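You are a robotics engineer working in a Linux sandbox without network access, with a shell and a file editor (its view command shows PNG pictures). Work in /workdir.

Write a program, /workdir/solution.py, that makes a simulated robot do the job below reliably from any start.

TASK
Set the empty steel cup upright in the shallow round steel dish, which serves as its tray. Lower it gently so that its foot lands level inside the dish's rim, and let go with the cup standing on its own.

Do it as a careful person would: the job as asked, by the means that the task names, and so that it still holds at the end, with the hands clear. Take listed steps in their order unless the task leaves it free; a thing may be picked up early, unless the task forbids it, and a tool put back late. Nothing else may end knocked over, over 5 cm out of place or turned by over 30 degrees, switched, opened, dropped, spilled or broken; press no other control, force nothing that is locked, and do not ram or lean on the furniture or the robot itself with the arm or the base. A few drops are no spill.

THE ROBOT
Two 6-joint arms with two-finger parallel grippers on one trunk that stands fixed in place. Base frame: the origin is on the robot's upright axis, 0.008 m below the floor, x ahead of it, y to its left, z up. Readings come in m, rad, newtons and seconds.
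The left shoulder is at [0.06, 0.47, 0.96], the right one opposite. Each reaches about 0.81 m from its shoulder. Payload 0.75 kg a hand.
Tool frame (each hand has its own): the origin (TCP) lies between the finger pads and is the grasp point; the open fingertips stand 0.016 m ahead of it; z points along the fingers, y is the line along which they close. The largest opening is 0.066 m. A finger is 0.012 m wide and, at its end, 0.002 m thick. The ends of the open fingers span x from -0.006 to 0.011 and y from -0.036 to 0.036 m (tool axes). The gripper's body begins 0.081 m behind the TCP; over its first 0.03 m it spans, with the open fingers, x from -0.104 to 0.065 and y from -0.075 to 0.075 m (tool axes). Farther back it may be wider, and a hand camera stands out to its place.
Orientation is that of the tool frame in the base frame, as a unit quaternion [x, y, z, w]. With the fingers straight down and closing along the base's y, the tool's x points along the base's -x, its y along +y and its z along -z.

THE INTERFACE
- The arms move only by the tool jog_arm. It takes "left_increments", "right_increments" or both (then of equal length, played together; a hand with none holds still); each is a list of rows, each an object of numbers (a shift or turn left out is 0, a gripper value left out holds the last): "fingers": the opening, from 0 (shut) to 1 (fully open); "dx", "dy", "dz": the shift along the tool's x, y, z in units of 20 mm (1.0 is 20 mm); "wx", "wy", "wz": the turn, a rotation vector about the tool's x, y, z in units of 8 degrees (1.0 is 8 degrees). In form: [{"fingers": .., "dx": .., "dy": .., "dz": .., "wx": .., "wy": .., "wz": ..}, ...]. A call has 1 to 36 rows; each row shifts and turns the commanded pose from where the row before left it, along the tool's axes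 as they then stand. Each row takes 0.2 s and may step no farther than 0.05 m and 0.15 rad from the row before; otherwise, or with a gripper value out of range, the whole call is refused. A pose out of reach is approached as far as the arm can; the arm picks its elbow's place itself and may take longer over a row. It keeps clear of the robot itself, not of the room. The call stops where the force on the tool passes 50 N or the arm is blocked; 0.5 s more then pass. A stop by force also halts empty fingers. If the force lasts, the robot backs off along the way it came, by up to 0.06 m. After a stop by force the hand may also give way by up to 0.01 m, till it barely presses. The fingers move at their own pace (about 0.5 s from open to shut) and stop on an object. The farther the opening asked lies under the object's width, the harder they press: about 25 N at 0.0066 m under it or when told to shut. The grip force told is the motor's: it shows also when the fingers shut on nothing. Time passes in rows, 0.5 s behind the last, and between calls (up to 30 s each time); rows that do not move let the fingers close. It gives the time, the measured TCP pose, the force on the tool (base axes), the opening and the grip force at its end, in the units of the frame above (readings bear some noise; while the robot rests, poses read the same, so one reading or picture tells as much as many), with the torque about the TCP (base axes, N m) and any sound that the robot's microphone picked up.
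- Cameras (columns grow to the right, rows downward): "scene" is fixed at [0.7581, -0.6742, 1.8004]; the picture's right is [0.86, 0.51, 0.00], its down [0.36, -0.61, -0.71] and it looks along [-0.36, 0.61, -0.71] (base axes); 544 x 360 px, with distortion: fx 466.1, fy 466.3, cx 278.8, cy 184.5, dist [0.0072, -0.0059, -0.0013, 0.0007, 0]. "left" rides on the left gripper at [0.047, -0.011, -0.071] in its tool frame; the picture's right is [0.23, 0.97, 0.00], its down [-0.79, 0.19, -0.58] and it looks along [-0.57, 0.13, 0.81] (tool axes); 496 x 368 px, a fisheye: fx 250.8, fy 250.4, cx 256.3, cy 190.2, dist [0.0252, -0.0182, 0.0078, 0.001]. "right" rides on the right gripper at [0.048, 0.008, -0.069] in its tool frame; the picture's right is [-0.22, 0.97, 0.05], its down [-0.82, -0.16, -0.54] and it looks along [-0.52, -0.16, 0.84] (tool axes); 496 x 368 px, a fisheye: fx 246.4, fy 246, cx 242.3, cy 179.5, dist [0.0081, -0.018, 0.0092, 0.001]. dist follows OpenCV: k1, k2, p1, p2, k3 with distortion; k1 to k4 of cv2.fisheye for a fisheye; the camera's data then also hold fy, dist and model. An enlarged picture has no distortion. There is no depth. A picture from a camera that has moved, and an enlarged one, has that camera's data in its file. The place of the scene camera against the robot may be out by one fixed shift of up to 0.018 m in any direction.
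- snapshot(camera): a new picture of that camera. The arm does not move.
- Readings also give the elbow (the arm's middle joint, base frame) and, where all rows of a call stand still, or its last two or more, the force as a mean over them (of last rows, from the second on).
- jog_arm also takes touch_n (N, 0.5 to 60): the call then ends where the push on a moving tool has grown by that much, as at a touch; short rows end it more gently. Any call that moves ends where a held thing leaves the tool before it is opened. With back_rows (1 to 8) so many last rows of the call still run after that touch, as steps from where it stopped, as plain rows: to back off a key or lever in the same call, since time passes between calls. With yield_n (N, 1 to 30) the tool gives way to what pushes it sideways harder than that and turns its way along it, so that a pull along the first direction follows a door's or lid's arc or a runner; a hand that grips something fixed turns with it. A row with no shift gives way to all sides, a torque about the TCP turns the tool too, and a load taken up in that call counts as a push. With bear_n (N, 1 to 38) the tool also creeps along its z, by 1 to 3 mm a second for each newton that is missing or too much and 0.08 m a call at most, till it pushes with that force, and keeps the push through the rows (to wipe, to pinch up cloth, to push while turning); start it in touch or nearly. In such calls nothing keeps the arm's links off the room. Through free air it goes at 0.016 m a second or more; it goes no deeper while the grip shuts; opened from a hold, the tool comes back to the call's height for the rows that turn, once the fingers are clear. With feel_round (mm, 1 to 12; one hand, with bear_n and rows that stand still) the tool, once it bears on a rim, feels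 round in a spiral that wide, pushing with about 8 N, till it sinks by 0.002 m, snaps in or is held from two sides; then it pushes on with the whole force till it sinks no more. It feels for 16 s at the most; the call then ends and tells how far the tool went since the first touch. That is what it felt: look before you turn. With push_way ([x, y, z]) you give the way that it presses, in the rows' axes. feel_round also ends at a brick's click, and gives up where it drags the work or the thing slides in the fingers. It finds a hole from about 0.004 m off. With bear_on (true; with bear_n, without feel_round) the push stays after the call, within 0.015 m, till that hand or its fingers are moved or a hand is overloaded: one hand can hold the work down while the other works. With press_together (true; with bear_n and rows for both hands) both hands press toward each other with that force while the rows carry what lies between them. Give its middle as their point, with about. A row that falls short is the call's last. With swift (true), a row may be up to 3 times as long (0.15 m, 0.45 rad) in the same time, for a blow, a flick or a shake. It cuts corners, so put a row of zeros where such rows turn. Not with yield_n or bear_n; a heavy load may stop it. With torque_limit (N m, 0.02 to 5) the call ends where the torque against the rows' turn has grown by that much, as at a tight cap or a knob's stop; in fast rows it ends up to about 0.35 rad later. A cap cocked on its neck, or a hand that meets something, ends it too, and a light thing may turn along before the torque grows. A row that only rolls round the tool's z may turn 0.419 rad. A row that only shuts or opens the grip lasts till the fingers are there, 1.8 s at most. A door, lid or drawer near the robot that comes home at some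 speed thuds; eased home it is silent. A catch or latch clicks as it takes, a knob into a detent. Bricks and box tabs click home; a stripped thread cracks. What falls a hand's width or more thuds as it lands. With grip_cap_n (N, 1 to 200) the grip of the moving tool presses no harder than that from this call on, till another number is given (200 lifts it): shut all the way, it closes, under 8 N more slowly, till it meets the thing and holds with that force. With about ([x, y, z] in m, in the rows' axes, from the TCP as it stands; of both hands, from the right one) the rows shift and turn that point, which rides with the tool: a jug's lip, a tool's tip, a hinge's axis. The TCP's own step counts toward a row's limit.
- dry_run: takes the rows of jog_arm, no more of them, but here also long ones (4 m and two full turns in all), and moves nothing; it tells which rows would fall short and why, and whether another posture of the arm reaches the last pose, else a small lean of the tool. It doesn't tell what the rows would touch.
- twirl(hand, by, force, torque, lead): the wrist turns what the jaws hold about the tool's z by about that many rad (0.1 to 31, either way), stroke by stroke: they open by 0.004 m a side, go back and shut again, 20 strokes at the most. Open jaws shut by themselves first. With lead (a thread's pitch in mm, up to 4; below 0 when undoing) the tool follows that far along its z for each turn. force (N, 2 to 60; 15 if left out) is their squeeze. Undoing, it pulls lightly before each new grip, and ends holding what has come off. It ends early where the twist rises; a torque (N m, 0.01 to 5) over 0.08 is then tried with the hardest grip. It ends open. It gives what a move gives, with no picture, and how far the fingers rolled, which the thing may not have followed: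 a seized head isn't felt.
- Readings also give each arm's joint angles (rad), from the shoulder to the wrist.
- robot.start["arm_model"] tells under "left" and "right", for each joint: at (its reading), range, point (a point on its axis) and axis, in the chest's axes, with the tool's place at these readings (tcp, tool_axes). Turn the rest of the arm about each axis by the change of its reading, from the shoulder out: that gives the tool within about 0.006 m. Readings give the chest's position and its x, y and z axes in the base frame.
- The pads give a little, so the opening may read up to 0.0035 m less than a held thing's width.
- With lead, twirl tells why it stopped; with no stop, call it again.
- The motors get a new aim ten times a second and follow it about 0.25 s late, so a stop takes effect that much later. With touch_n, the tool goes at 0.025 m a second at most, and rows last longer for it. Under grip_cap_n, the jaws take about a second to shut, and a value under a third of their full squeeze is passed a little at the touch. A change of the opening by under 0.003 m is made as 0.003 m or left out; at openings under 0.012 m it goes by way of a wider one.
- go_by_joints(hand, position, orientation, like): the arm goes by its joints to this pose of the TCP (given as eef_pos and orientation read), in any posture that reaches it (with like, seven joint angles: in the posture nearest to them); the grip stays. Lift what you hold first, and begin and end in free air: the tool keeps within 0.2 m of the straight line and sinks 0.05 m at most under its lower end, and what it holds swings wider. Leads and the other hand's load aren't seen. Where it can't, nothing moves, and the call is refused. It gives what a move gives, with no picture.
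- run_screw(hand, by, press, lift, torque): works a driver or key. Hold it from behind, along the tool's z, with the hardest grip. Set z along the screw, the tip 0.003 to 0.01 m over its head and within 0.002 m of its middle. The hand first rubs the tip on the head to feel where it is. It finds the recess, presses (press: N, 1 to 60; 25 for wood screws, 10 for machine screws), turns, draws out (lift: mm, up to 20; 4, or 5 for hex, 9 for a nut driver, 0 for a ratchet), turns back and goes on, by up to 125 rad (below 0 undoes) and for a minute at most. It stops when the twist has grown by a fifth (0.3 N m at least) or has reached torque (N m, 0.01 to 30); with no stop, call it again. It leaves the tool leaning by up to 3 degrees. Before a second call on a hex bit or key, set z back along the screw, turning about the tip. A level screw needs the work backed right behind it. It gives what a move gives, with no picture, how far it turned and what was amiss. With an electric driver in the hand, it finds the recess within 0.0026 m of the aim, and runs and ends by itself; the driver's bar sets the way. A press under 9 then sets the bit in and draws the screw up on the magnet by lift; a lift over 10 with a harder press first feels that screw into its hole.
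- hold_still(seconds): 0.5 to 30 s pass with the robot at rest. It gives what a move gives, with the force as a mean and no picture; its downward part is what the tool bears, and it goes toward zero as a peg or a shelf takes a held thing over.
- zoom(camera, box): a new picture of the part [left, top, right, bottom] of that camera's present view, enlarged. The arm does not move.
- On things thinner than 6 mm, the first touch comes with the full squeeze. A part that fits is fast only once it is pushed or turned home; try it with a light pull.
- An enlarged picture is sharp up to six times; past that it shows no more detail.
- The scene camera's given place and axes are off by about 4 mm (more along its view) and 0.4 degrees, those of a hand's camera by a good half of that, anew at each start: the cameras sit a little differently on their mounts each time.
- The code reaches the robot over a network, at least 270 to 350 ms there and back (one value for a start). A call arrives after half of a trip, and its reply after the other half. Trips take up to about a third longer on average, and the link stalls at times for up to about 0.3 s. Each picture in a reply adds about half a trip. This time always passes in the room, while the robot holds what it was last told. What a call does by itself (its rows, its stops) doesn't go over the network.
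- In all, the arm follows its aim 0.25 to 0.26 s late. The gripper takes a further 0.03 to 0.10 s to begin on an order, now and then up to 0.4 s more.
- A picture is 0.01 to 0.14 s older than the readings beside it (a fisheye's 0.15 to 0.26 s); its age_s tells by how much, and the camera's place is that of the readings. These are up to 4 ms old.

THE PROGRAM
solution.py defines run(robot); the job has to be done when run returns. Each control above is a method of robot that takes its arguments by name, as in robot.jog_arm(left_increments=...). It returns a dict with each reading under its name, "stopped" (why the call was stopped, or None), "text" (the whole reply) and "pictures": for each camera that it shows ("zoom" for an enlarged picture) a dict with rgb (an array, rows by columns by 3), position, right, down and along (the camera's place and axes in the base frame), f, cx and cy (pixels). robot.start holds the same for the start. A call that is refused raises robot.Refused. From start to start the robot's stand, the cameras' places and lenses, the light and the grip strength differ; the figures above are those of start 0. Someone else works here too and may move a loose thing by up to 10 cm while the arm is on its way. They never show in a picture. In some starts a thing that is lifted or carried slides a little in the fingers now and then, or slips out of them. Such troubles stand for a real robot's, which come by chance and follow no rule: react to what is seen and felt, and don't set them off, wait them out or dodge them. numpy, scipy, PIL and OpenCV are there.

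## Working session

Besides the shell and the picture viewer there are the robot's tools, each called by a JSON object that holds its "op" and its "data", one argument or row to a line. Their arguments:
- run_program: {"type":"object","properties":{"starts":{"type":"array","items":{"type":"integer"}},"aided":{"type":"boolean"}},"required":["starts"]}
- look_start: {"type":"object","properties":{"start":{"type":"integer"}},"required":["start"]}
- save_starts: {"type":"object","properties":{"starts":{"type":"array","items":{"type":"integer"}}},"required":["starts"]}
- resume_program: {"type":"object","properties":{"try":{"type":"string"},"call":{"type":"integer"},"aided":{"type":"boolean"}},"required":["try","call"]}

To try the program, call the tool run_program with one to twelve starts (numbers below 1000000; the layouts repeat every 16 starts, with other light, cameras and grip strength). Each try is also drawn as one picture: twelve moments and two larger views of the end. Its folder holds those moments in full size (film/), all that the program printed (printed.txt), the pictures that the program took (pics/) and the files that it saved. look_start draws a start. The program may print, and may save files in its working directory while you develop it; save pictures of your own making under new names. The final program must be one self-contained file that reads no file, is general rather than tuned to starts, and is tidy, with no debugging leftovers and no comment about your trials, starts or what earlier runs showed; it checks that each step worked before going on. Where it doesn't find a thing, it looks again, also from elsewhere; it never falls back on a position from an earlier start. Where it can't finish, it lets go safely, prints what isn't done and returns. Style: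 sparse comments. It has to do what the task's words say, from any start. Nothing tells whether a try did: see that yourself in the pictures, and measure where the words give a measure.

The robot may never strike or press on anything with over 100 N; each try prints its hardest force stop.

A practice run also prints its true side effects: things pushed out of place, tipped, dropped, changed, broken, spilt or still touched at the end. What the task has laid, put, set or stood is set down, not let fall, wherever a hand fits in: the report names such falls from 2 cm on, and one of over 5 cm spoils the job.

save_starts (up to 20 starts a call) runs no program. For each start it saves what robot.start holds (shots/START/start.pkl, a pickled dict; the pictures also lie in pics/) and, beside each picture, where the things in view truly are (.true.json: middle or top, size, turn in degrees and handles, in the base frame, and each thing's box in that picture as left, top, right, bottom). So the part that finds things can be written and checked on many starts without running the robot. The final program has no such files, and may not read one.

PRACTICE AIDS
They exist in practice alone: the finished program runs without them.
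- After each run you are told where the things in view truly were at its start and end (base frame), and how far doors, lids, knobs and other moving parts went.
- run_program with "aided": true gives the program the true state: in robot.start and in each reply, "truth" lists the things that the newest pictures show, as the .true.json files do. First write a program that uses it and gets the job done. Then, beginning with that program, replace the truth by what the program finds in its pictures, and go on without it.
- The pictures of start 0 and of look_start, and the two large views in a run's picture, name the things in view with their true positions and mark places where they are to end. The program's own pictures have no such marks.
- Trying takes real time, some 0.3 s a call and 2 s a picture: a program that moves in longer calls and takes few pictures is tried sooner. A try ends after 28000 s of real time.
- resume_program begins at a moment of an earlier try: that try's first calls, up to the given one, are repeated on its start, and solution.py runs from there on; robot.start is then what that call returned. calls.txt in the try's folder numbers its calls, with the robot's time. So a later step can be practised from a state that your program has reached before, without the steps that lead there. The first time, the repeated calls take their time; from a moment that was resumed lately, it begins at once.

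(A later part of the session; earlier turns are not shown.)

View /workdir/v/m_scene0.png

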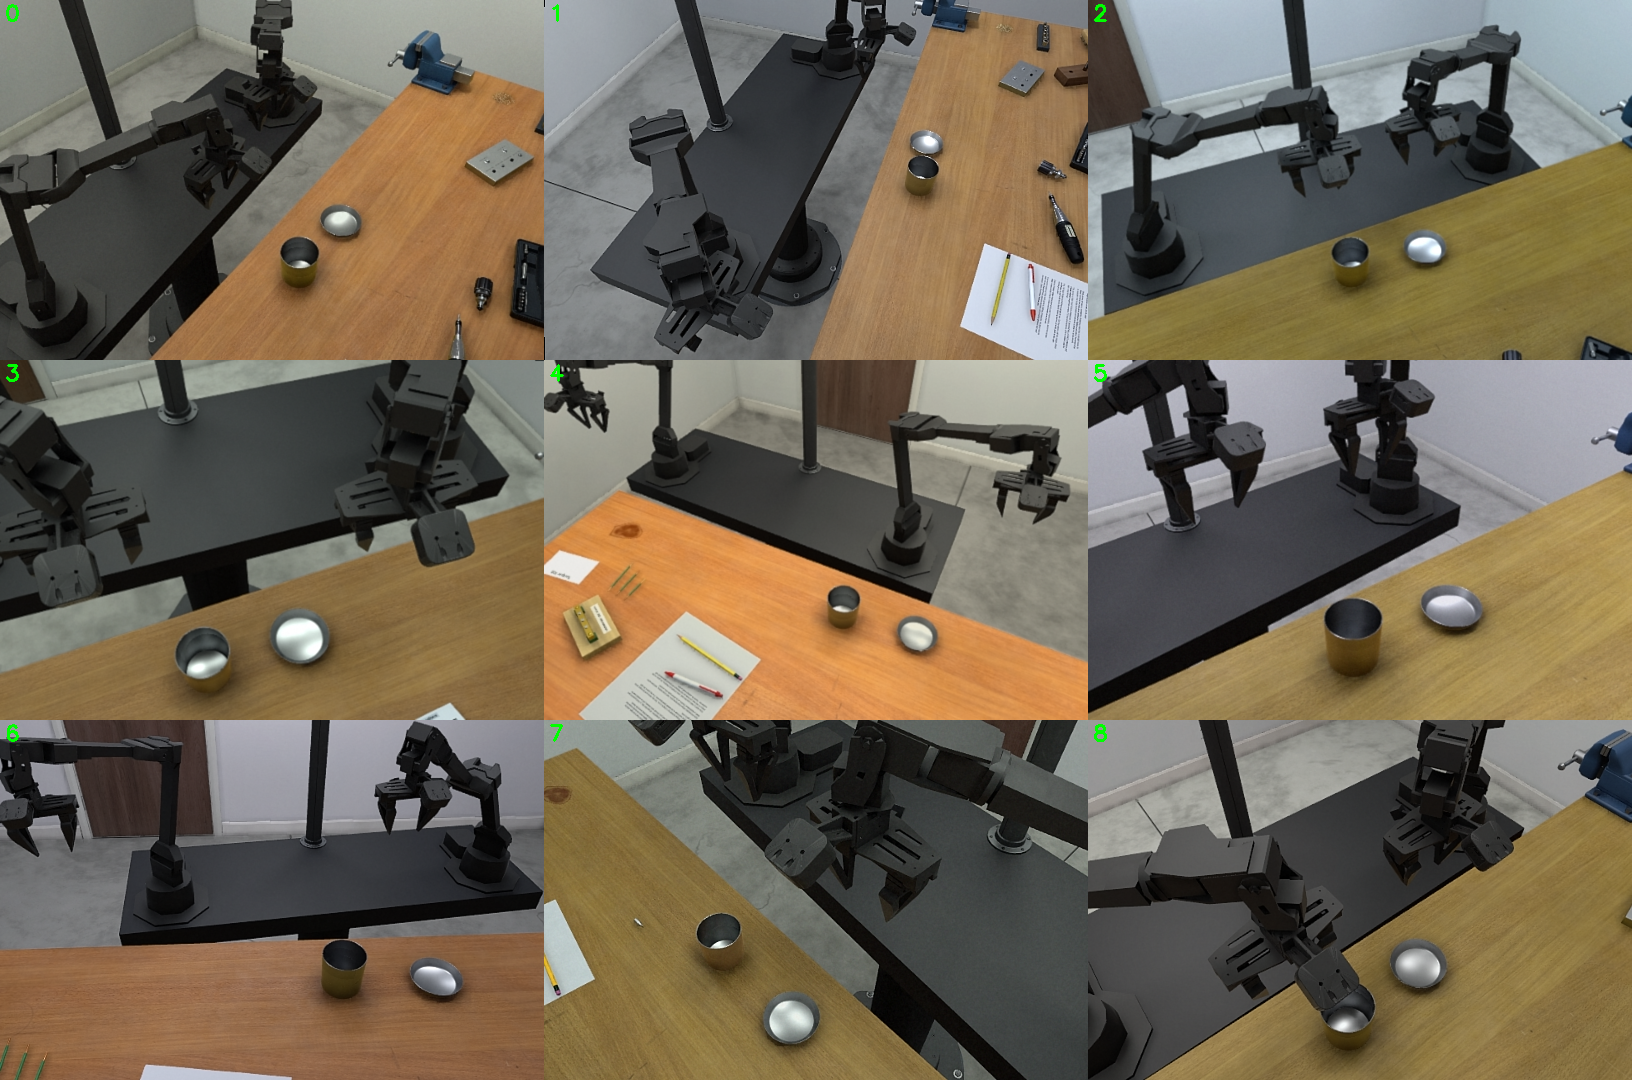

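View /workdir/v/m_scene1.png

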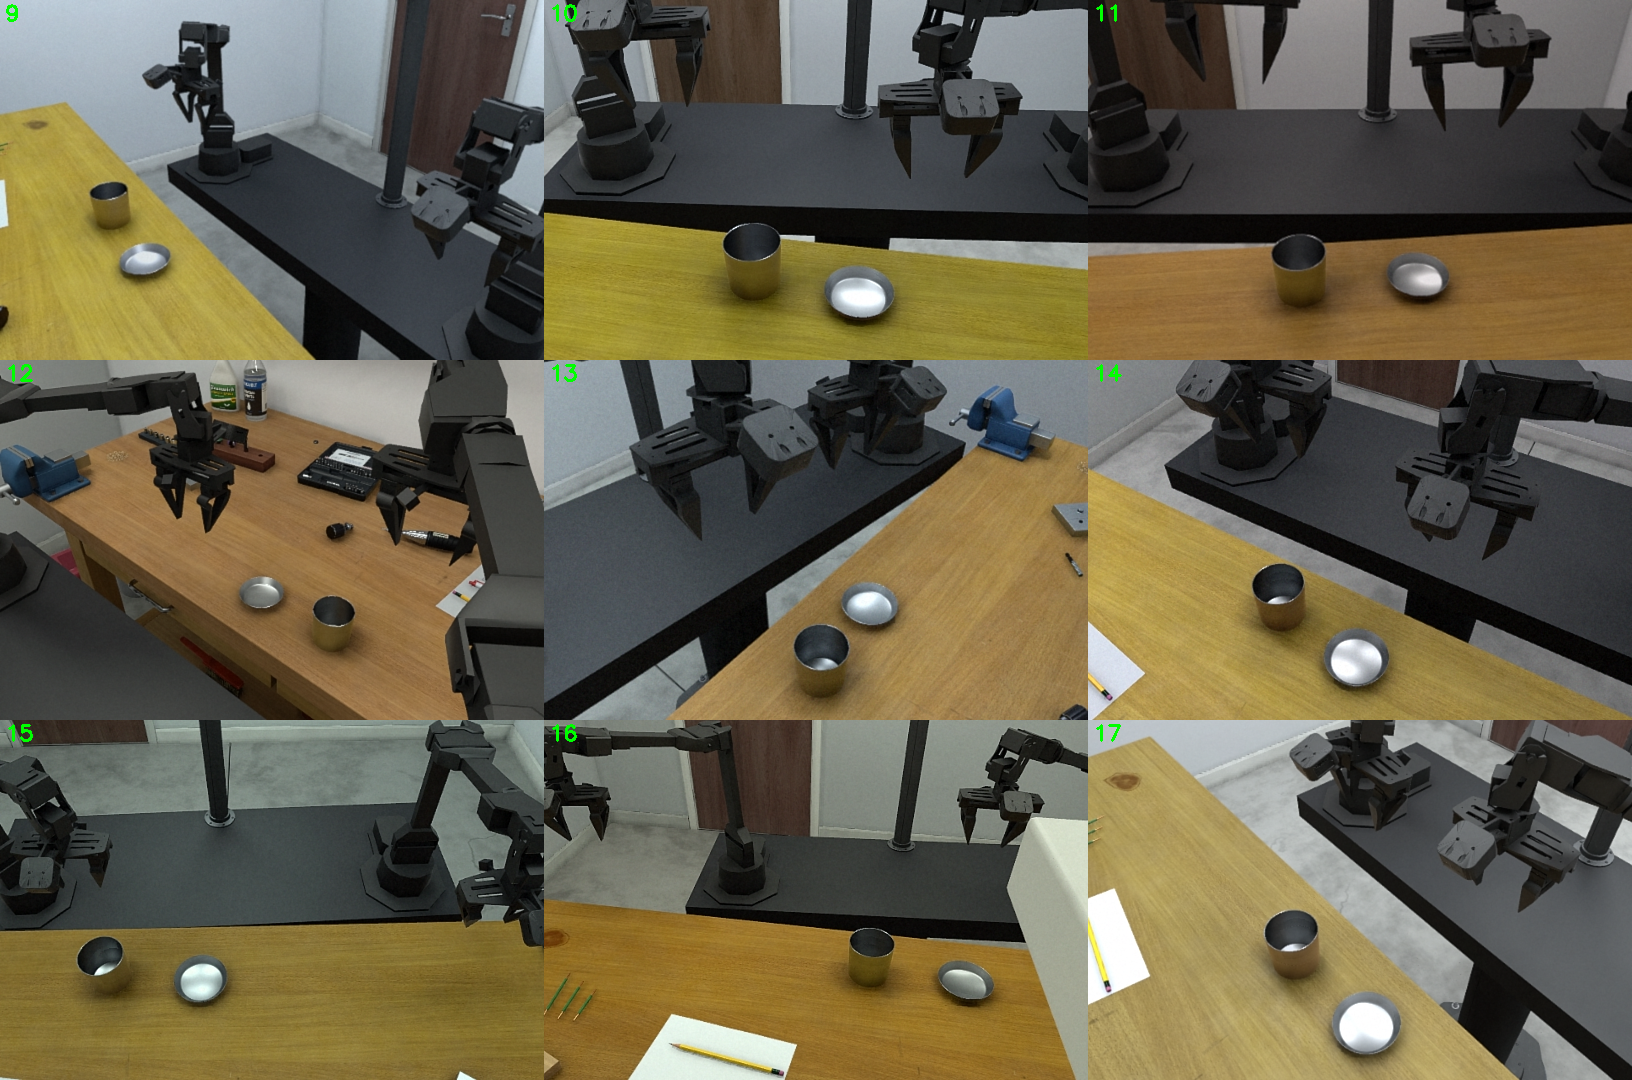

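View /workdir/v/m_right0.png

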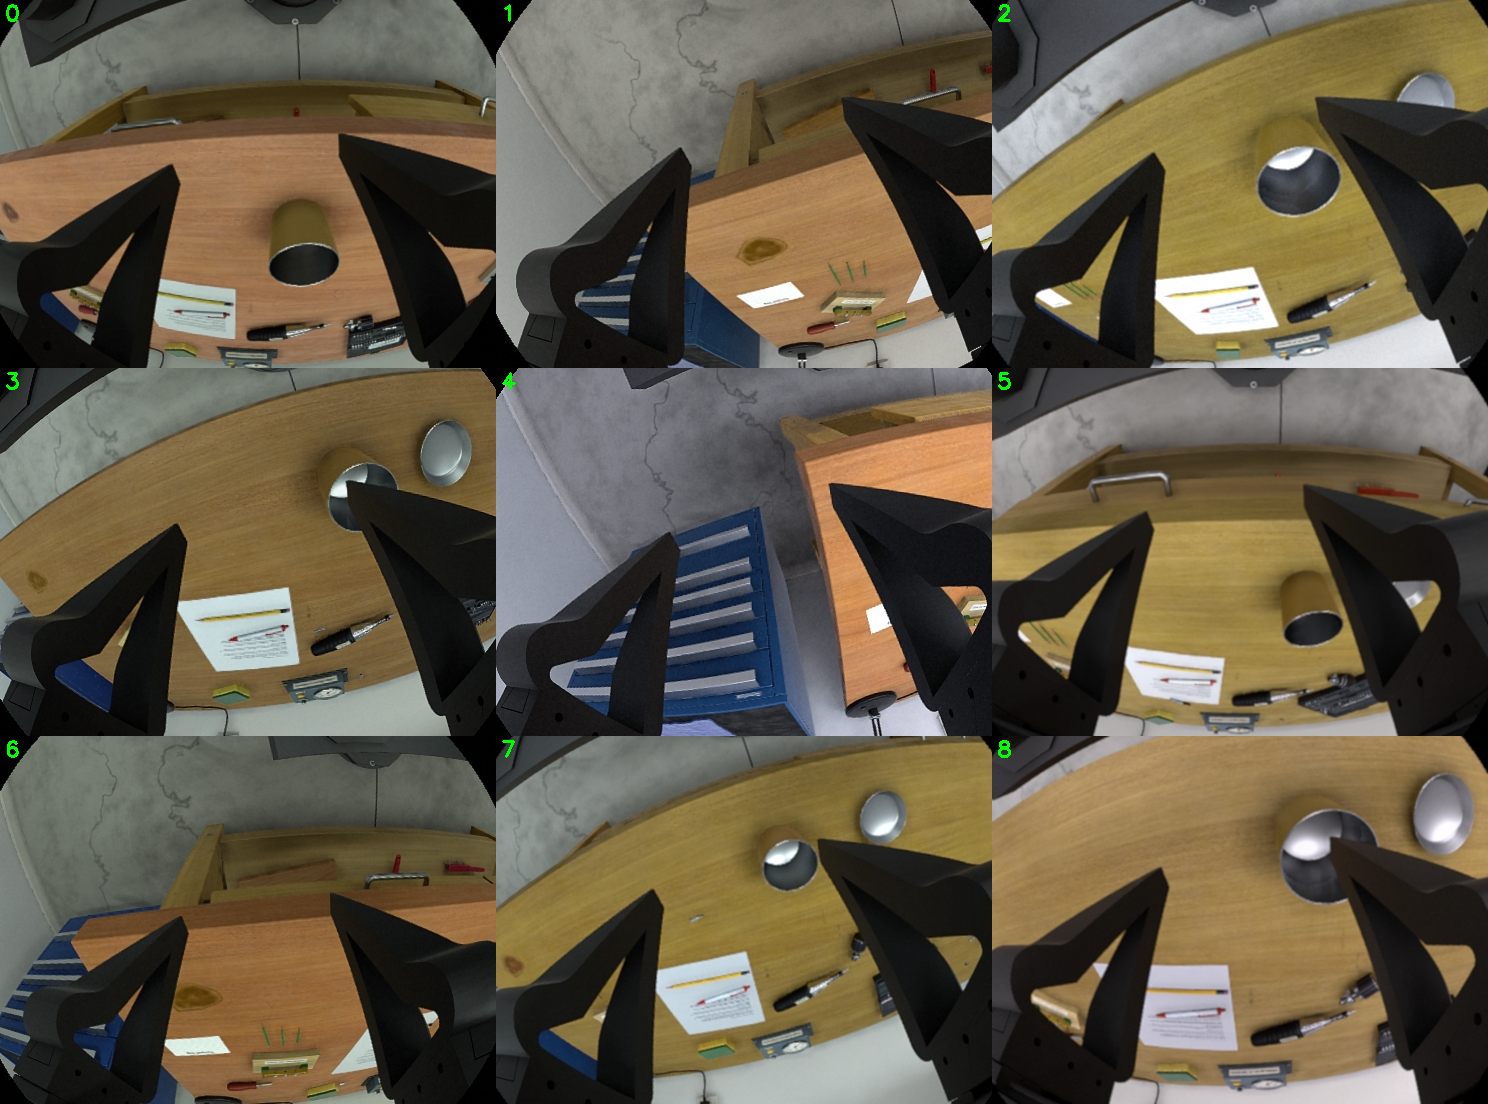

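```bash
cd /workdir; python3 -c "
import json,pickle,numpy as np
np.set_printoptions(precision=3,suppress=True,linewidth=200)
for s in range(20):
    d=pickle.load(open(f'shots/{s}/start.pkl','rb'))
    t={x['name']:x for x in json.load(open(f'shots/{s}/pics/000_scene.true.json'))['things']}
    c=t['steel soaking cup'];e=t['steel parts dish']
    p=d['pictures']['scene']
    print(s,'cup',c['centre'][:2],c['size'],c['foot_top_z'],'dish',e['centre'][:2],e['size'],'L',np.round(d['left_eef_pos'],2),'R',np.round(d['right_eef_pos'],2),'ch',d['chest position'][2],'cam',np.round(p['position'],2),p['f'],p['rgb'].shape)
"; python3 -c "
import cv2,scipy,numpy;print(cv2.__version__,scipy.__version__,numpy.__version__)
import importlib
for m in ['torch','sklearn','matplotlib','numba','mujoco','skimage']:
    try: importlib.import_module(m);print(m,'ok')
    except Exception as e: print(m,'no')
"
```

```text
0 cup [0.494, -0.147] [0.081, 0.079, 0.08] [0.94, 1.02] dish [0.511, 0.028] [0.098, 0.095, 0.018] L [0.28 0.09 1.12] R [ 0.31 -0.17  1.12] ch 0.9598 cam [ 0.76 -0.67  1.8 ] 466.1 (360, 544, 3)
1 cup [0.49, -0.116] [0.078, 0.076, 0.077] [0.928, 1.005] dish [0.478, 0.04] [0.095, 0.092, 0.018] L [0.27 0.11 1.1 ] R [ 0.24 -0.67  1.12] ch 0.9599 cam [ 0.5  -0.81  1.75] 393.9 (360, 544, 3)
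2 cup [0.371, -0.08] [0.075, 0.073, 0.074] [0.956, 1.03] dish [0.374, 0.088] [0.09, 0.088, 0.017] L [0.26 0.13 1.13] R [ 0.27 -0.1   1.13] ch 0.96 cam [ 0.95 -0.27  1.79] 494.8 (360, 544, 3)
3 cup [0.393, -0.066] [0.076, 0.074, 0.075] [0.831, 0.906] dish [0.384, 0.083] [0.092, 0.09, 0.017] L [0.37 0.2  1.04] R [ 0.32 -0.16  1.05] ch 0.96 cam [ 0.65 -0.05  1.53] 467.8 (360, 544, 3)
4 cup [0.449, 0.437] [0.075, 0.073, 0.074] [0.959, 1.033] dish [0.418, 0.609] [0.091, 0.089, 0.017] L [0.14 0.72 1.15] R [ 0.3  -0.47  1.16] ch 0.9599 cam [0.98 0.63 1.78] 414.1 (360, 544, 3)
5 cup [0.485, -0.02] [0.076, 0.074, 0.075] [0.97, 1.046] dish [0.511, 0.152] [0.092, 0.09, 0.017] L [0.31 0.17 1.14] R [ 0.27 -0.1   1.14] ch 0.9599 cam [ 0.82 -0.3   1.49] 480.2 (360, 544, 3)
6 cup [0.551, -0.133] [0.08, 0.078, 0.079] [0.971, 1.05] dish [0.572, 0.047] [0.097, 0.094, 0.018] L [0.28 0.07 1.15] R [ 0.24 -0.67  1.14] ch 0.96 cam [ 1.12 -0.37  1.63] 459.7 (360, 544, 3)
7 cup [0.4, -0.107] [0.068, 0.066, 0.067] [0.847, 0.913] dish [0.383, 0.053] [0.082, 0.08, 0.015] L [0.28 0.07 1.08] R [ 0.31 -0.17  1.1 ] ch 0.96 cam [0.54 0.32 1.48] 466.1 (360, 544, 3)
8 cup [0.348, -0.113] [0.08, 0.078, 0.079] [0.926, 1.006] dish [0.336, 0.049] [0.097, 0.095, 0.018] L [0.28 0.08 1.1 ] R [ 0.31 -0.17  1.1 ] ch 0.9599 cam [ 0.58 -0.29  1.59] 437.2 (360, 544, 3)
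9 cup [0.508, -0.204] [0.078, 0.076, 0.077] [0.961, 1.038] dish [0.522, -0.023] [0.094, 0.092, 0.018] L [0.3  0.47 1.16] R [ 0.28 -0.21  1.14] ch 0.9599 cam [0.81 0.7  1.55] 485.0 (360, 544, 3)
10 cup [0.384, -0.154] [0.074, 0.072, 0.073] [0.86, 0.933] dish [0.405, -0.016] [0.089, 0.087, 0.017] L [0.35 0.07 1.03] R [ 0.32 -0.27  1.1 ] ch 0.96 cam [ 0.85 -0.07  1.34] 485.0 (360, 544, 3)
11 cup [0.358, -0.131] [0.069, 0.067, 0.068] [0.842, 0.91] dish [0.341, 0.025] [0.083, 0.081, 0.016] L [0.28 0.08 1.06] R [ 0.3  -0.19  1.13] ch 0.96 cam [ 0.82 -0.06  1.32] 485.0 (360, 544, 3)
12 cup [0.352, -0.166] [0.069, 0.067, 0.068] [0.861, 0.929] dish [0.353, -0.009] [0.083, 0.081, 0.016] L [0.28 0.06 1.05] R [ 0.33 -0.29  1.14] ch 0.9599 cam [-0.13 -0.42  1.47] 466.1 (360, 544, 3)
13 cup [0.39, -0.101] [0.073, 0.071, 0.072] [0.822, 0.894] dish [0.354, 0.042] [0.088, 0.086, 0.017] L [0.28 0.08 1.06] R [ 0.31 -0.17  1.1 ] ch 0.96 cam [ 0.65 -0.37  1.4 ] 473.6 (360, 544, 3)
14 cup [0.372, -0.156] [0.075, 0.073, 0.074] [0.851, 0.925] dish [0.389, -0.019] [0.09, 0.088, 0.017] L [0.28 0.06 1.05] R [ 0.3  -0.19  1.11] ch 0.9601 cam [0.69 0.13 1.47] 485.0 (360, 544, 3)
15 cup [0.368, -0.196] [0.083, 0.081, 0.082] [0.949, 1.031] dish [0.387, -0.022] [0.1, 0.098, 0.019] L [0.4  0.47 1.13] R [ 0.28 -0.22  1.13] ch 0.96 cam [0.82 0.09 1.75] 465.2 (360, 544, 3)
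16 cup [0.494, -0.147] [0.081, 0.079, 0.08] [0.94, 1.02] dish [0.511, 0.028] [0.098, 0.095, 0.018] L [0.28 0.09 1.12] R [ 0.3  -0.75  1.11] ch 0.96 cam [ 1.13 -0.24  1.57] 462.7 (360, 544, 3)
17 cup [0.49, -0.116] [0.078, 0.076, 0.077] [0.928, 1.005] dish [0.478, 0.04] [0.095, 0.092, 0.018] L [0.28 0.07 1.1 ] R [ 0.31 -0.17  1.1 ] ch 0.9601 cam [0.69 0.31 1.55] 480.2 (360, 544, 3)
18 cup [0.371, -0.079] [0.075, 0.073, 0.074] [0.956, 1.03] dish [0.374, 0.088] [0.09, 0.088, 0.017] L [0.27 0.11 1.13] R [ 0.27 -0.11  1.13] ch 0.9601 cam [0.7  0.3  1.51] 470.7 (360, 544, 3)
19 cup [0.393, -0.066] [0.076, 0.074, 0.075] [0.831, 0.906] dish [0.384, 0.082] [0.092, 0.09, 0.017] L [0.33 0.13 1.03] R [ 0.33 -0.13  1.  ] ch 0.9599 cam [ 0.61 -0.45  1.32] 485.0 (360, 544, 3)
4.12.0 1.16.1 2.3.5
torch no
sklearn no
matplotlib no
numba no
mujoco ok
skimage no
```

```bash
cd /workdir; cat > solution.py <<'EOF'
import numpy as np, pickle
from scipy.spatial.transform import Rotation as Rot
np.set_printoptions(precision=4,suppress=True,linewidth=200)
def run(robot):
    s=robot.start
    print(s.keys()); print(s['truth'])
    tr=s['truth']
    tr=tr['things'] if isinstance(tr,dict) else tr
    T={t['name']:t for t in tr}
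    cam=s['pictures']['scene']
    log=[]
    for n in ['steel soaking cup','steel parts dish']:
        d=np.array(T[n]['centre'])-cam['position']
        z=d@cam['along']; u=cam['cx']+cam['f']*(d@cam['right'])/z; v=cam['cy']+cam['f']*(d@cam['down'])/z
        r=robot.zoom(camera='scene',box=[int(u-45),int(v-45),int(u+45),int(v+45)])
        print(r['text']); print({k:(v if k!='rgb' else v.shape) for k,v in r['pictures']['zoom'].items()}, list(r.keys()))
        log.append(r)
    r=robot.zoom(camera='scene',box=[int(u-45),int(v-30),int(u+45),int(v+30)])
    print({k:(v if k!='rgb' else v.shape) for k,v in r['pictures']['zoom'].items()})
    r=robot.zoom(camera='right',box=[150,100,400,300])
    print({k:(v if k!='rgb' else v.shape) for k,v in r['pictures']['zoom'].items()})
    print(s['right_eef_pos'])
    r=robot.jog_arm(right_increments=[{'dx':-1}]*4)
    print(r['text']); print(list(r.keys()), list(r['pictures'].keys()))
    for i in range(3):
        r=robot.jog_arm(right_increments=[{'dx':0}]); print('zero',r['time_s'],r['right_eef_pos'],r['right_orientation'],r['right_wrist_force'])
    for i in range(6):
        r=robot.jog_arm(right_increments=[{'dx':-0.1}]); print('x+2',r['time_s'],r['right_eef_pos'],r['right_orientation'],r['right_wrist_force'])
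    for i in range(6):
        r=robot.jog_arm(right_increments=[{'dx':0.1}]); print('x-2',r['time_s'],r['right_eef_pos'],r['right_orientation'],r['right_wrist_force'])
    for i in range(6):
        r=robot.jog_arm(right_increments=[{'dz':-0.1}]); print('z+2',r['time_s'],r['right_eef_pos'],r['right_orientation'],r['right_wrist_force'])
    for i in range(6):
        r=robot.jog_arm(right_increments=[{'dz':0.1}]); print('z-2',r['time_s'],r['right_eef_pos'],r['right_orientation'],r['right_wrist_force'])
    print(robot.dry_run(right_increments=[{'dx':-10},{'dx':-10}]))
    print(robot.hold_still(seconds=0.5)['text'])
    print(robot.snapshot(camera='scene')['text'])
    pickle.dump(log,open('log.pkl','wb'))
EOF
```

```text
(no output)
```

{"op": "run_program", "data": {
  "starts": [10],
  "aided": true
}}

```text
start 10: the program ran to its end; ended at 34 s after 35 calls; force stops 0; side effects: none; picture: runs/002_start10/film.png
truly, at the start (base frame, m): steel soaking cup middle [0.384, -0.154, 0.896], turned -100.0 degrees; steel parts dish middle [0.405, -0.016, 0.868], turned -90.0 degrees; router bit holder middle [0.633, -0.104, 0.877], turned -33.0 degrees; yellow pencil middle [0.584, -0.393, 0.863], turned 21.0 degrees; round-over router bit middle [0.652, -0.116, 0.874], turned -33.0 degrees; red click pen middle [0.645, -0.392, 0.867], turned 164.0 degrees; sheet of notes middle [0.659, -0.423, 0.86], its own corners [[0.553, -0.291, 0.86], [0.505, -0.493, 0.86], [0.766, -0.555, 0.86], [0.814, -0.353, 0.86]], 100% lying open; screwdriver chuck middle [0.709, -0.149, 0.877], turned to 0.0 degrees (shut 0.0, open 360.0)
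truly, at the end (base frame, m): steel soaking cup middle [0.384, -0.154, 0.896], turned -100.0 degrees; steel parts dish middle [0.405, -0.016, 0.868], turned -90.0 degrees; yellow pencil middle [0.584, -0.393, 0.863], turned 21.0 degrees; pen button middle [0.647, -0.328, 0.865], slid to -0.0 (shut 0.0, open 0.005); red click pen middle [0.645, -0.392, 0.867], turned 164.0 degrees; router bit holder middle [0.633, -0.104, 0.877], turned -33.0 degrees; knurled collet nut middle [0.648, -0.114, 0.874], turned to 0.0 degrees (shut 0.0, open 180.0); round-over router bit middle [0.652, -0.116, 0.874], turned -33.0 degrees; small bearing ring middle [0.673, -0.13, 0.87], turned to 0.1 degrees (shut 0.0, open 360.0); sheet of notes middle [0.659, -0.423, 0.86], its own corners [[0.553, -0.291, 0.86], [0.505, -0.493, 0.86], [0.766, -0.555, 0.86], [0.814, -0.353, 0.86]], 100% lying open; torque setting sleeve middle [0.719, -0.193, 0.877], turned to 0.0 degrees (shut 0.0, open 1800.0); screwdriver chuck middle [0.709, -0.149, 0.877], turned to 0.0 degrees (shut 0.0, open 360.0); torque screwdriver middle [0.733, -0.258, 0.877], turned 102.0 degrees; two and a half millimeter hex bit middle [0.705, -0.129, 0.877], turned 102.0 degrees; right bench drawer middle [0.488, -0.43, 0.703], slid to 0.0253 (shut 0.0, open 0.365); short ground wire middle [0.494, -0.636, 0.862], turned 174.0 degrees
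truly, parts that move: screwdriver chuck turns from 0 (shut) to 360 (open) degrees: 0 at the start, 0 to 0 on the way, 0 at the end; knurled collet nut turns from 0 (shut) to 180 (open) degrees: 0 at the start, 0 to 0 on the way, 0 at the end; pen button slides from 0 (shut) to 5 (open) mm: -0 at the start, -0 to -0 on the way, -0 at the end; small bearing ring turns from 0 (shut) to 360 (open) degrees: 0.1 at the start, 0.1 to 0.1 on the way, 0.1 at the end; torque setting sleeve turns from 0 (shut) to 1800 (open) degrees: 0 at the start, 0 to 0 on the way, 0 at the end; right bench drawer slides from 0 (shut) to 365 (open) mm: 25.3 at the start, 25.3 to 25.3 on the way, 25.3 at the end
es': 'turns', 'axis': [0.83, -0.53, -0.16], 'pivot': [0.648, -0.114, 0.874], 'now': 0.0, 'shut_open': [0.0, 180.0]}, {'name': 'round-over router bit', 'centre': [0.652, -0.116, 0.874], 'size': [0.024, 0.023, 0.055], 'yaw': -33.0, 'tilt': 99, 'foot_top_z': [0.858, 0.89]}, {'name': 'small bearing ring', 'centre': [0.673, -0.13, 0.87], 'moves': 'turns', 'axis': [0.83, -0.53, -0.16], 'pivot': [0.671, -0.129, 0.87], 'now': 0.1, 'shut_open': [0.0, 360.0]}, {'name': 'sheet of notes', 'centre': [0.659, -0.423, 0.86], 'corners': [[0.814, -0.353, 0.86], [0.553, -0.291, 0.86], [0.505, -0.493, 0.86], [0.766, -0.555, 0.86]], 'top_z': 0.861, 'own_corners': [[0.553, -0.291, 0.86], [0.505, -0.493, 0.86], [0.766, -0.555, 0.86], [0.814, -0.353, 0.86]], 'lies_open': 1.0}, {'name': 'torque setting sleeve', 'centre': [0.719, -0.193, 0.877], 'handles': [[0.719, -0.195, 0.877]], 'moves': 'turns', 'axis': [-0.21, 0.98, 0.0], 'pivot': [0.718, -0.191, 0.877], 'now': 0.0, 'shut_open': [0.0, 1800.0]}, {'name': 'screwdriver chuck', 'centre': [0.709, -0.149, 0.877], 'moves': 'turns', 'axis': [-0.21, 0.98, 0.0], 'pivot':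 [0.708, -0.141, 0.877], 'now': 0.0, 'shut_open': [0.0, 360.0]}, {'name': 'torque screwdriver', 'centre': [0.733, -0.258, 0.877], 'size': [0.035, 0.035, 0.094], 'yaw': 102.0, 'tilt': 90, 'foot_top_z': [0.86, 0.894]}, {'name': 'two and a half millimeter hex bit', 'centre': [0.705, -0.129, 0.877], 'size': [0.006, 0.007, 0.024], 'yaw': 102.0, 'tilt': 90, 'foot_top_z': [0.874, 0.88]}, {'name': 'right bench drawer', 'centre': [0.488, -0.43, 0.703], 'handles': [[0.253, -0.404, 0.73]], 'moves': 'slides', 'axis': [-0.99, 0.11, 0.0], 'now': 0.0253, 'shut_open': [0.0, 0.365]}], 'pictures': {}}
time_s: 33.4
left_eef_pos: [0.3472, 0.0722, 1.0292]
left_orientation: [0.0, 1.0, 0.006, -0.002]
left_wrist_force: [-3.1, 5.5, -2.6]
left_mean force: [-2.73, 4.82, -2.53]
left_moment: [-0.16, 0.02, -0.03]
left_width: 0.066
left_finger_force: 0.1
left_joint angles: [0.948, 0.496, 0.0, 0.963, -0.003, 1.695, 0.946]
left_elbow: [0.174, 0.3119, 1.1961]
right_eef_pos: [0.404, -0.268, 1.0882]
right_orientation: [-0.001, 1.0, -0.011, -0.015]
right_wrist_force: [19.6, 11.2, 9.9]
right_mean force: [18.87, 10.7, 9.95]
right_moment: [-0.17, 0.39, -0.02]
right_width: 0.066
right_finger_force: 0.1
right_joint angles: [0.532, 0.169, 0.0, 1.26, -0.002, 1.749, 0.531]
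right_elbow: [0.154, -0.414, 1.2459]
chest position: [0.0, -0.0001, 0.96]
chest axes: [[1.0, 0.0, 0.0], [0.0, 1.0, 0.0], [0.0, 0.0, 1.0]]
taken
```

```bash
cd /workdir; ls runs runs/002_start10 runs/002_start10/pics; cut -c1-600 runs/002_start10/printed.txt; cat runs/002_start10/calls.txt | cut -c1-200 | head -12
```

```text
runs:
002_start10

runs/002_start10:
calls.txt
film
film.png
log.pkl
pics
printed.txt
solution.py

runs/002_start10/pics:
000_left.json
000_left.png
000_right.json
000_right.png
000_scene.json
000_scene.png
001_zoom.json
001_zoom.png
002_zoom.json
002_zoom.png
003_zoom.json
003_zoom.png
004_zoom.json
004_zoom.png
041_scene.json
041_scene.png
dict_keys(['stopped', 'text', 'time_s', 'left_eef_pos', 'left_orientation', 'left_wrist_force', 'left_moment', 'left_width', 'left_finger_force', 'left_joint angles', 'left_elbow', 'right_eef_pos', 'right_orientation', 'right_wrist_force', 'right_moment', 'right_width', 'right_finger_force', 'right_joint angles', 'right_elbow', 'chest position', 'chest axes', 'truth', 'pictures', 'arm_model'])
[{'name': 'steel soaking cup', 'centre': [0.384, -0.154, 0.896], 'size': [0.074, 0.072, 0.073], 'yaw': -100.0, 'tilt': 0, 'foot_top_z': [0.86, 0.933]}, {'name': 'steel parts dish', 'centre': [0.405, -0.016, 0.868], 'size': [0.089, 0.087, 0.017], 'yaw': -90.0, 'tilt': 0, 'foot_top_z': [0.86, 0.877]}, {'name': 'router bit holder', 'centre': [0.633, -0.104, 0.877], 'size': [0.031, 0.031, 0.028], 'yaw': -33.0, 'tilt': 99, 'foot_top_z': [0.86, 0.895]}, {'name': 'yellow pencil', 'centre': [0.584, -0.393, 0.863], 'size': [0.007, 0.008, 0.179], 'yaw': 21.0, 'tilt': 90, 'foot_top_z': [0.86, 0.867]}, {'
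3.95 times; it has an f, cx and cy of its own
{'position': array([ 0.8543, -0.0694,  1.3374]), 'right': array([-0.0525,  0.9986,  0.    ]), 'down': array([ 0.5418,  0.0285, -0.84  ]), 'along': array([-0.8389, -0.0441, -0.5425]), 'f': 1918.1, 'cx': 452.9, 'cy': -162.2, 'age_s': 0.106, 'rgb': (358, 544, 3)} ['stopped', 'text', '3.95 times; it has an f, cx and cy of its own', 'truth', 'pictures']
3.93 times; it has an f, cx and cy of its own
{'position': array([ 0.8543, -0.0694,  1.3374]), 'right': array([-0.0525,  0.9986,  0.    ]), 'down': array([ 0.5418,  0.0285, -0.84  ]), 'along': array([-0.8389, -0.0441, -0.5425]), 'f': 1905.4, 'cx': 40.1, 'cy': -282.9, 'age_s': 0.08, 'rgb': (358, 544, 3)} ['stopped', 'text', '3.93 times; it has an f, cx and cy of its own', 'truth', 'pictures']
{'position': array([ 0.8543, -0.0694,  1.3374]), 'right': array([-0.0525,  0.9986,  0.    ]), 'down': array([ 0.5418,  0.0285, -0.84  ]), 'along': array([-0.8389, -0.0441, -0.5425]), 'f': 2850.2, 'cx': -74.9, 'cy': -511.5, 'age_s': 0.102, 'rgb': (358, 544, 3)}
{'position': array([ 0.275 , -0.263 ,  1.1674]), 'right': array([ 0.198 ,  0.9794, -0.0387]), 'down': array([ 0.7474, -0.1253,  0.6525]), 'along': array([ 0.6343, -0.1581, -0.7568]), 'f': 409.8, 'cx': 176.0, 'cy': 216.2, 'age_s': 0.227, 'rgb': (496, 496, 3)}
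[0.3205, -0.2693, 1.0977]
time_s: 3.4
left_eef_pos: [0.3472, 0.0722, 1.0292]
left_orientation: [0.0, 1.0, 0.006, -0.002]
left_wrist_force: [-2.4, 4.1, -3.5]
left_moment: [-0.17, 0.02, -0.01]
left_width: 0.066
left_finger_force: 0.1
left_joint angles: [0.948, 0.496, 0.0, 0.963, -0.003, 1.695, 0.946]
left_elbow: [0.174, 0.3119, 1.1961]
right_eef_pos: [0.398, -0.269, 1.098]
right_orientation: [0.0, 1.0, -0.002, -0.001]
right_wrist_force: [-15.7, -8.5, -11.1]
right_moment: [0.28, -0.28, -0.02]
right_width: 0.066
right_finger_force: 0.3
right_joint angles: [0.538, 0.129, 0.0, 1.281, -0.002, 1.735, 0.536]
right_elbow: [0.144, -0.42, 1.25]
right joints allow a turn about the tool's z of: [2.443, -3.491]
chest position: [0.0, -0.0001, 0.96]
chest axes: [[1.0, 0.0, 0.0], [0.0, 1.0, 0.0], [0.0, 0.0, 1.0]]
['stopped', 'text', 'time_s', 'left_eef_pos', 'left_orientation', 'left_wrist_force', 'left_moment', 'left_width', 'left_finger_force', 'left_joint angles', 'left_elbow', 'right_eef_pos', 'right_orientation', 'right_wrist_force', 'right_moment', 'right_width', 'right_finger_force', 'right_joint angles', 'right_elbow', "right joints allow a turn about the tool's z of", 'chest position', 'chest axes', 'truth', 'pictures'] []
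zero 4.5 [0.3987, -0.2689, 1.0981] [-0.001, 1.0, -0.002, -0.001] [-16.3, -8.6, -11.6]
zero 5.5 [0.3987, -0.2689, 1.0981] [-0.001, 1.0, -0.002, -0.001] [-15.8, -7.9, -10.8]
zero 6.6 [0.3987, -0.2689, 1.0981] [-0.001, 1.0, -0.002, -0.001] [-15.4, -8.2, -11.9]
x+2 7.6 [0.3998, -0.2689, 1.098] [-0.001, 1.0, -0.002, -0.001] [-15.2, -8.9, -11.8]
x+2 8.7 [0.4019, -0.2691, 1.0978] [-0.001, 1.0, -0.002, -0.001] [-16.5, -8.3, -10.4]
x+2 9.7 [0.404, -0.2694, 1.0989] [0.0, 1.0, -0.002, -0.001] [-16.9, -8.6, -11.2]
x+2 10.8 [0.4059, -0.2685, 1.0989] [0.0, 1.0, -0.002, -0.001] [-15.3, -6.9, -9.9]
x+2 11.8 [0.4084, -0.2693, 1.0988] [0.0, 1.0, -0.003, -0.001] [-15.9, -8.2, -12.6]
x+2 12.8 [0.4103, -0.2687, 1.0984] [0.0, 1.0, -0.003, -0.001] [-16.3, -9.1, -11.5]
x-2 13.9 [0.4105, -0.269, 1.0984] [0.0, 1.0, -0.003, -0.002] [-4.2, -2.3, -1.6]
x-2 15.0 [0.4104, -0.269, 1.0983] [0.0, 1.0, -0.003, -0.002] [8.1, 3.0, 7.5]
x-2 16.1 [0.4087, -0.269, 1.0952] [0.0, 1.0, -0.005, -0.006] [10.2, 3.9, 7.2]
x-2 17.1 [0.4079, -0.2683, 1.0941] [-0.001, 1.0, -0.006, -0.007] [13.2, 6.2, 9.2]
x-2 18.2 [0.4063, -0.2689, 1.0915] [0.0, 1.0, -0.009, -0.011] [15.8, 7.5, 9.1]
x-2 19.2 [0.4047, -0.268, 1.0894] [-0.001, 1.0, -0.01, -0.014] [17.6, 9.9, 8.7]
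z+2 20.2 [0.4046, -0.2678, 1.0894] [-0.001, 1.0, -0.01, -0.014] [9.8, 4.7, 0.7]
z+2 21.3 [0.4038, -0.2681, 1.0892] [-0.001, 1.0, -0.011, -0.017] [0.5, -0.5, -9.2]
z+2 22.4 [0.4034, -0.2681, 1.0913] [-0.001, 1.0, -0.011, -0.017] [-2.2, -2.0, -10.1]
z+2 23.4 [0.4033, -0.2685, 1.0936] [-0.001, 1.0, -0.011, -0.016] [-1.8, -1.5, -10.2]
z+2 24.5 [0.4033, -0.2683, 1.0964] [-0.001, 1.0, -0.01, -0.015] [-2.1, -2.3, -10.5]
z+2 25.5 [0.4029, -0.2686, 1.0982] [-0.001, 1.0, -0.011, -0.016] [-2.6, -0.9, -10.1]
z-2 26.6 [0.4029, -0.2687, 1.0982] [-0.001, 1.0, -0.011, -0.016] [2.2, 0.5, -3.8]
z-2 27.6 [0.4036, -0.268, 1.098] [-0.001, 1.0, -0.01, -0.013] [12.9, 6.1, 6.5]
z-2 28.6 [0.4042, -0.2678, 1.0961] [-0.001, 1.0, -0.009, -0.013] [17.7, 8.9, 10.2]
z-2 29.7 [0.4044, -0.2677, 1.0932] [-0.001, 1.0, -0.01, -0.014] [18.3, 9.0, 8.6]
z-2 30.7 [0.4043, -0.268, 1.0907] [-0.001, 1.0, -0.011, -0.014] [18.3, 10.3, 10.7]
z-2 31.8 [0.4045, -0.2678, 1.089] [-0.001, 1.0, -0.011, -0.014] [18.8, 9.6, 10.2]
{'stopped': None, 'text': 'right hand would fall short: row 1, 2 (row 1: joint 5 at its end (1 is at the shoulder); short by 0.081 m and 0.0 rad; no clear posture reaches the last pose from here)', 'right hand would fall short': 'row 1, 2 (row 1: joint 5 at its end (1 is at the shoulder); short by 0.081 m and 0.0 rad; no clear posture reaches the last pose from here)', 'truth': [{'name': 'steel soaking cup', 'centre': [0.384, -0.154, 0.896], 'size': [0.074, 0.072, 0.073], 'yaw': -100.0, 'tilt': 0, 'foot_top_z': [0.86, 0.933]}, {'name': 'steel parts dish', 'centre': [0.405, -0.016, 0.868], 'siz
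time_s: 33.4
left_eef_pos: [0.3472, 0.0722, 1.0292]
left_orientation: [0.0, 1.0, 0.006, -0.002]
left_wrist_force: [-3.1, 5.5, -2.6]
left_mean force: [-2.73, 4.82, -2.53]
left_moment: [-0.16, 0.02, -0.03]
left_width: 0.066
left_finger_force: 0.1
left_joint angles: [0.948, 0.496, 0.0, 0.963, -0.003, 1.695, 0.946]
left_elbow: [0.174, 0.3119, 1.1961]
right_eef_pos: [0.404, -0.268, 1.0882]
right_orientation: [-0.001, 1.0, -0.011, -0.015]
right_wrist_force: [19.6, 11.2, 9.9]
right_mean force: [18.87, 10.7, 9.95]
right_moment: [-0.17, 0.39, -0.02]
right_width: 0.066
right_finger_force: 0.1
right_joint angles: [0.532, 0.169, 0.0, 1.26, -0.002, 1.749, 0.531]
right_elbow: [0.154, -0.414, 1.2459]
chest position: [0.0, -0.0001, 0.96]
chest axes: [[1.0, 0.0, 0.0], [0.0, 1.0, 0.0], [0.0, 0.0, 1.0]]
taken
1 0.2 s zoom
2 0.7 s zoom
3 1.2 s zoom
4 1.7 s zoom
5 3.4 s jog_arm
6 4.5 s jog_arm
7 5.5 s jog_arm
8 6.6 s jog_arm
9 7.6 s jog_arm
10 8.7 s jog_arm
11 9.7 s jog_arm
12 10.8 s jog_arm
```

```bash
cd /workdir; python3 -c "
import cv2,numpy as np
p='runs/002_start10/pics/'
a=[cv2.imread(p+f'00{i}_zoom.png') for i in (1,2,3,4)]
a[3]=cv2.resize(a[3],(358,358)); a[3]=np.pad(a[3],((0,0),(0,544-358),(0,0)))
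cv2.imwrite('v/a.png',cv2.resize(np.vstack([np.hstack(a[:2]),np.hstack(a[2:])]),None,fx=1.4,fy=1.4,interpolation=cv2.INTER_CUBIC))
"
```

```text
(no output)
```

View /workdir/v/a.png

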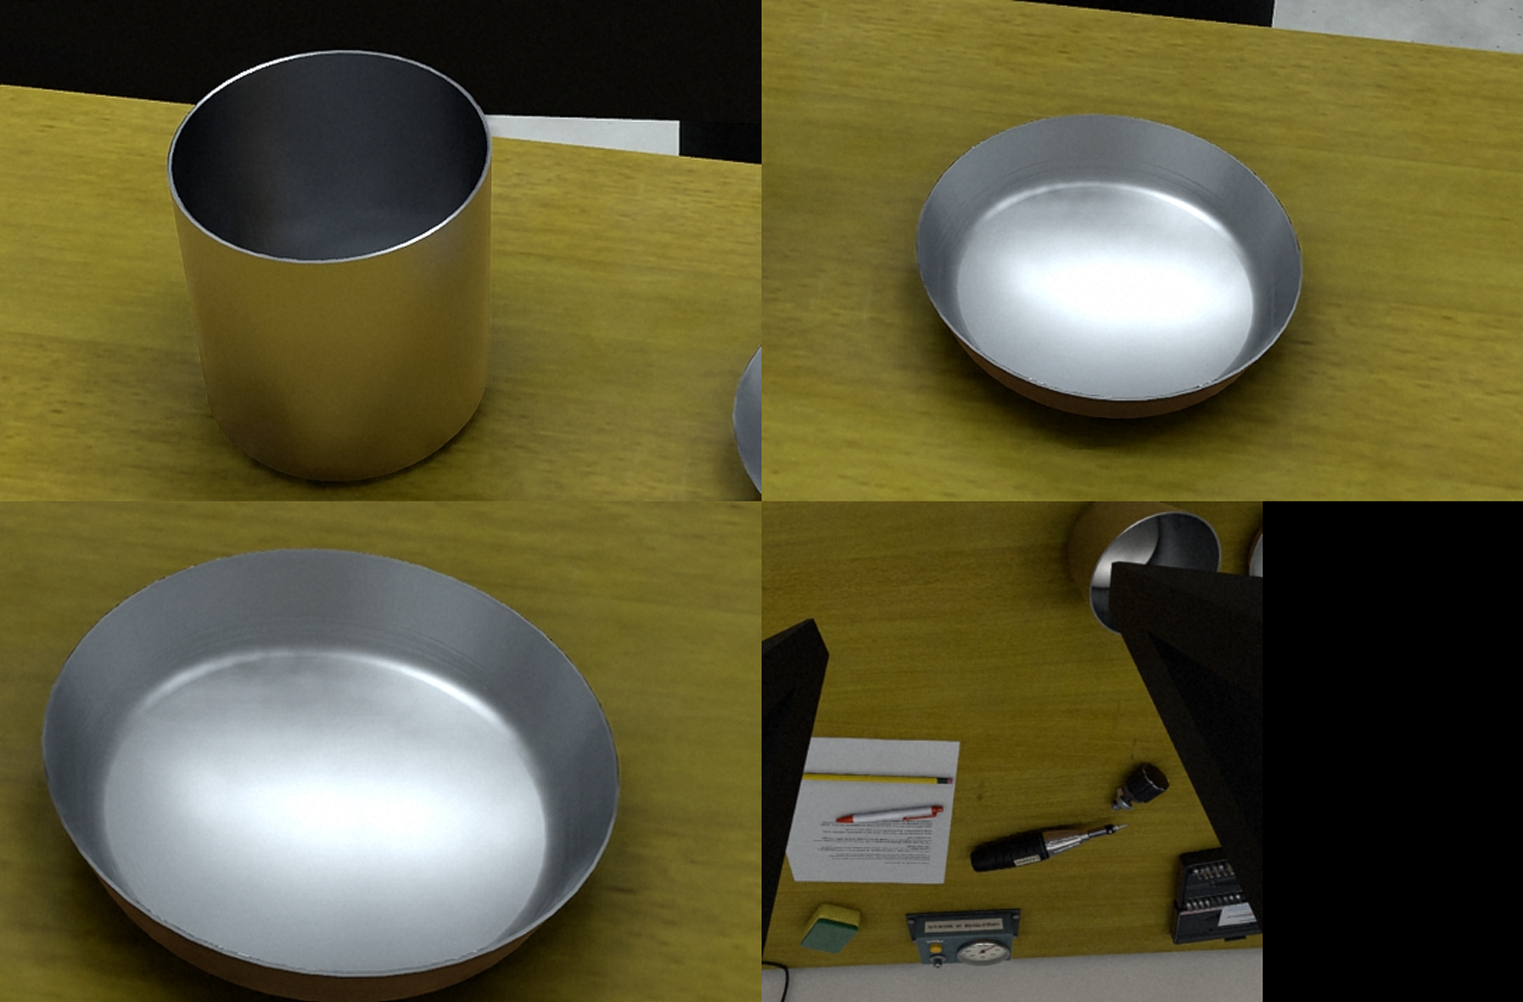

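```bash
cd /workdir; cat > lib0.py <<'EOF'
import numpy as np, pickle, cv2
from scipy.spatial.transform import Rotation as Rot
np.set_printoptions(precision=4,suppress=True,linewidth=200)
UP=np.array([0,0,1.0])
def unit(v): return np.asarray(v,float)/np.linalg.norm(v)
def project(cam,P):
    d=np.asarray(P,float)-cam['position']
    x,y,z=d@cam['right'],d@cam['down'],d@cam['along']
    k=cam.get('dist')
    if cam.get('model')=='fisheye':
        r=np.hypot(x,y)+1e-12; t=np.arctan2(r,z)
        s=t*(1+k[0]*t**2+k[1]*t**4+k[2]*t**6+k[3]*t**8)/r
        x,y=x*s,y*s
    else:
        x,y=x/z,y/z
        if k is not None:
            r2=x*x+y*y; s=1+k[0]*r2+k[1]*r2**2+k[4]*r2**3
            x,y=x*s+2*k[2]*x*y+k[3]*(r2+2*x*x), y*s+k[2]*(r2+2*y*y)+2*k[3]*x*y
    return np.stack([cam['cx']+cam['f']*x,cam['cy']+cam.get('fy',cam['f'])*y],-1)
class Arm:
    def __init__(s,robot,side):
        s.robot=robot; s.side=side; s.read(robot.start); s.cp=s.p.copy(); s.cR=s.R.copy()
    def read(s,r):
        s.last=r; s.p=np.array(r[s.side+'_eef_pos']); s.R=Rot.from_quat(r[s.side+'_orientation']).as_matrix()
        s.F=np.array(r[s.side+'_wrist_force']); s.w=r[s.side+'_width']; s.q=np.array(r[s.side+'_joint angles'])
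    def cmd(s,p,R,step=0.02,turn=0.1,fingers=None,**kw):
        rv=Rot.from_matrix(s.cR.T@R).as_rotvec(); d=p-s.cp
        n=int(max(1,np.ceil(np.linalg.norm(d)/step),np.ceil(np.linalg.norm(rv)/turn)))
        rows=[];C=s.cR.copy()
        for i in range(n):
            t=C.T@d/n/0.02; w=rv/n/np.radians(8)
            row=dict(zip(['dx','dy','dz','wx','wy','wz'],map(float,[*t,*w])))
            if fingers is not None: row['fingers']=fingers
            rows.append(row); C=C@Rot.from_rotvec(rv/n).as_matrix()
        for i in range(0,n,36):
            r=s.robot.jog_arm(**{s.side+'_increments':rows[i:i+36]},**kw); s.read(r)
            if r['stopped']: print('STOP',r['stopped']); s.cp=s.p.copy(); s.cR=s.R.copy(); return r
        s.cp=np.array(p,float); s.cR=R.copy()
        return r
    def go(s,p,R,n=2,**kw):
        s.cmd(p,R,**kw)
        for i in range(n):
            s.cmd(s.cp+p-s.p,R@s.R.T@s.cR)
def zoom_at(robot,cam,P,half,name='scene'):
    u,v=project(cam,P); h=half*cam['f']/((P-cam['position'])@cam['along'])
    H,W=cam['rgb'].shape[:2]
    return robot.zoom(camera=name,box=[int(max(0,u-h)),int(max(0,v-h)),int(min(W,u+h)),int(min(H,v+h))])
def truth(r):
    T={t['name']:t for t in r['truth']}
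    return T.get('steel soaking cup'),T.get('steel parts dish')
EOF
cat lib0.py > solution.py; cat >> solution.py <<'EOF'
def run(robot):
    cam=robot.start['pictures']['scene']
    a=Arm(robot,'right'); log=[]
    p=np.array([0.43,-0.27,0.93])
    y=unit(cam['position']-p); z=unit(np.cross(UP,y)); z=unit(z*0.3-(UP-y*y[2])); 
    R=np.column_stack([np.cross(y,z),y,z])
    h=unit([y[0],y[1],0]); R0=np.column_stack([np.cross(h,-UP),h,-UP])
    for R_,f in [(R0,0),(R0,1),(R0@Rot.from_rotvec([0,0,-np.pi/2]).as_matrix(),0),(R0@Rot.from_rotvec([0,0,-np.pi/2]).as_matrix(),0.3)]:
        a.go(p,R_,fingers=f); print(a.p,a.q,a.w)
        r=zoom_at(robot,cam,a.p-0.02*a.R[:,2],0.05); log.append((a.p,a.R,r['pictures']['zoom'],robot.snapshot(camera='right')['pictures']['right']))
    pickle.dump(log,open('log.pkl','wb'))
EOF
```

```text
(no output)
```

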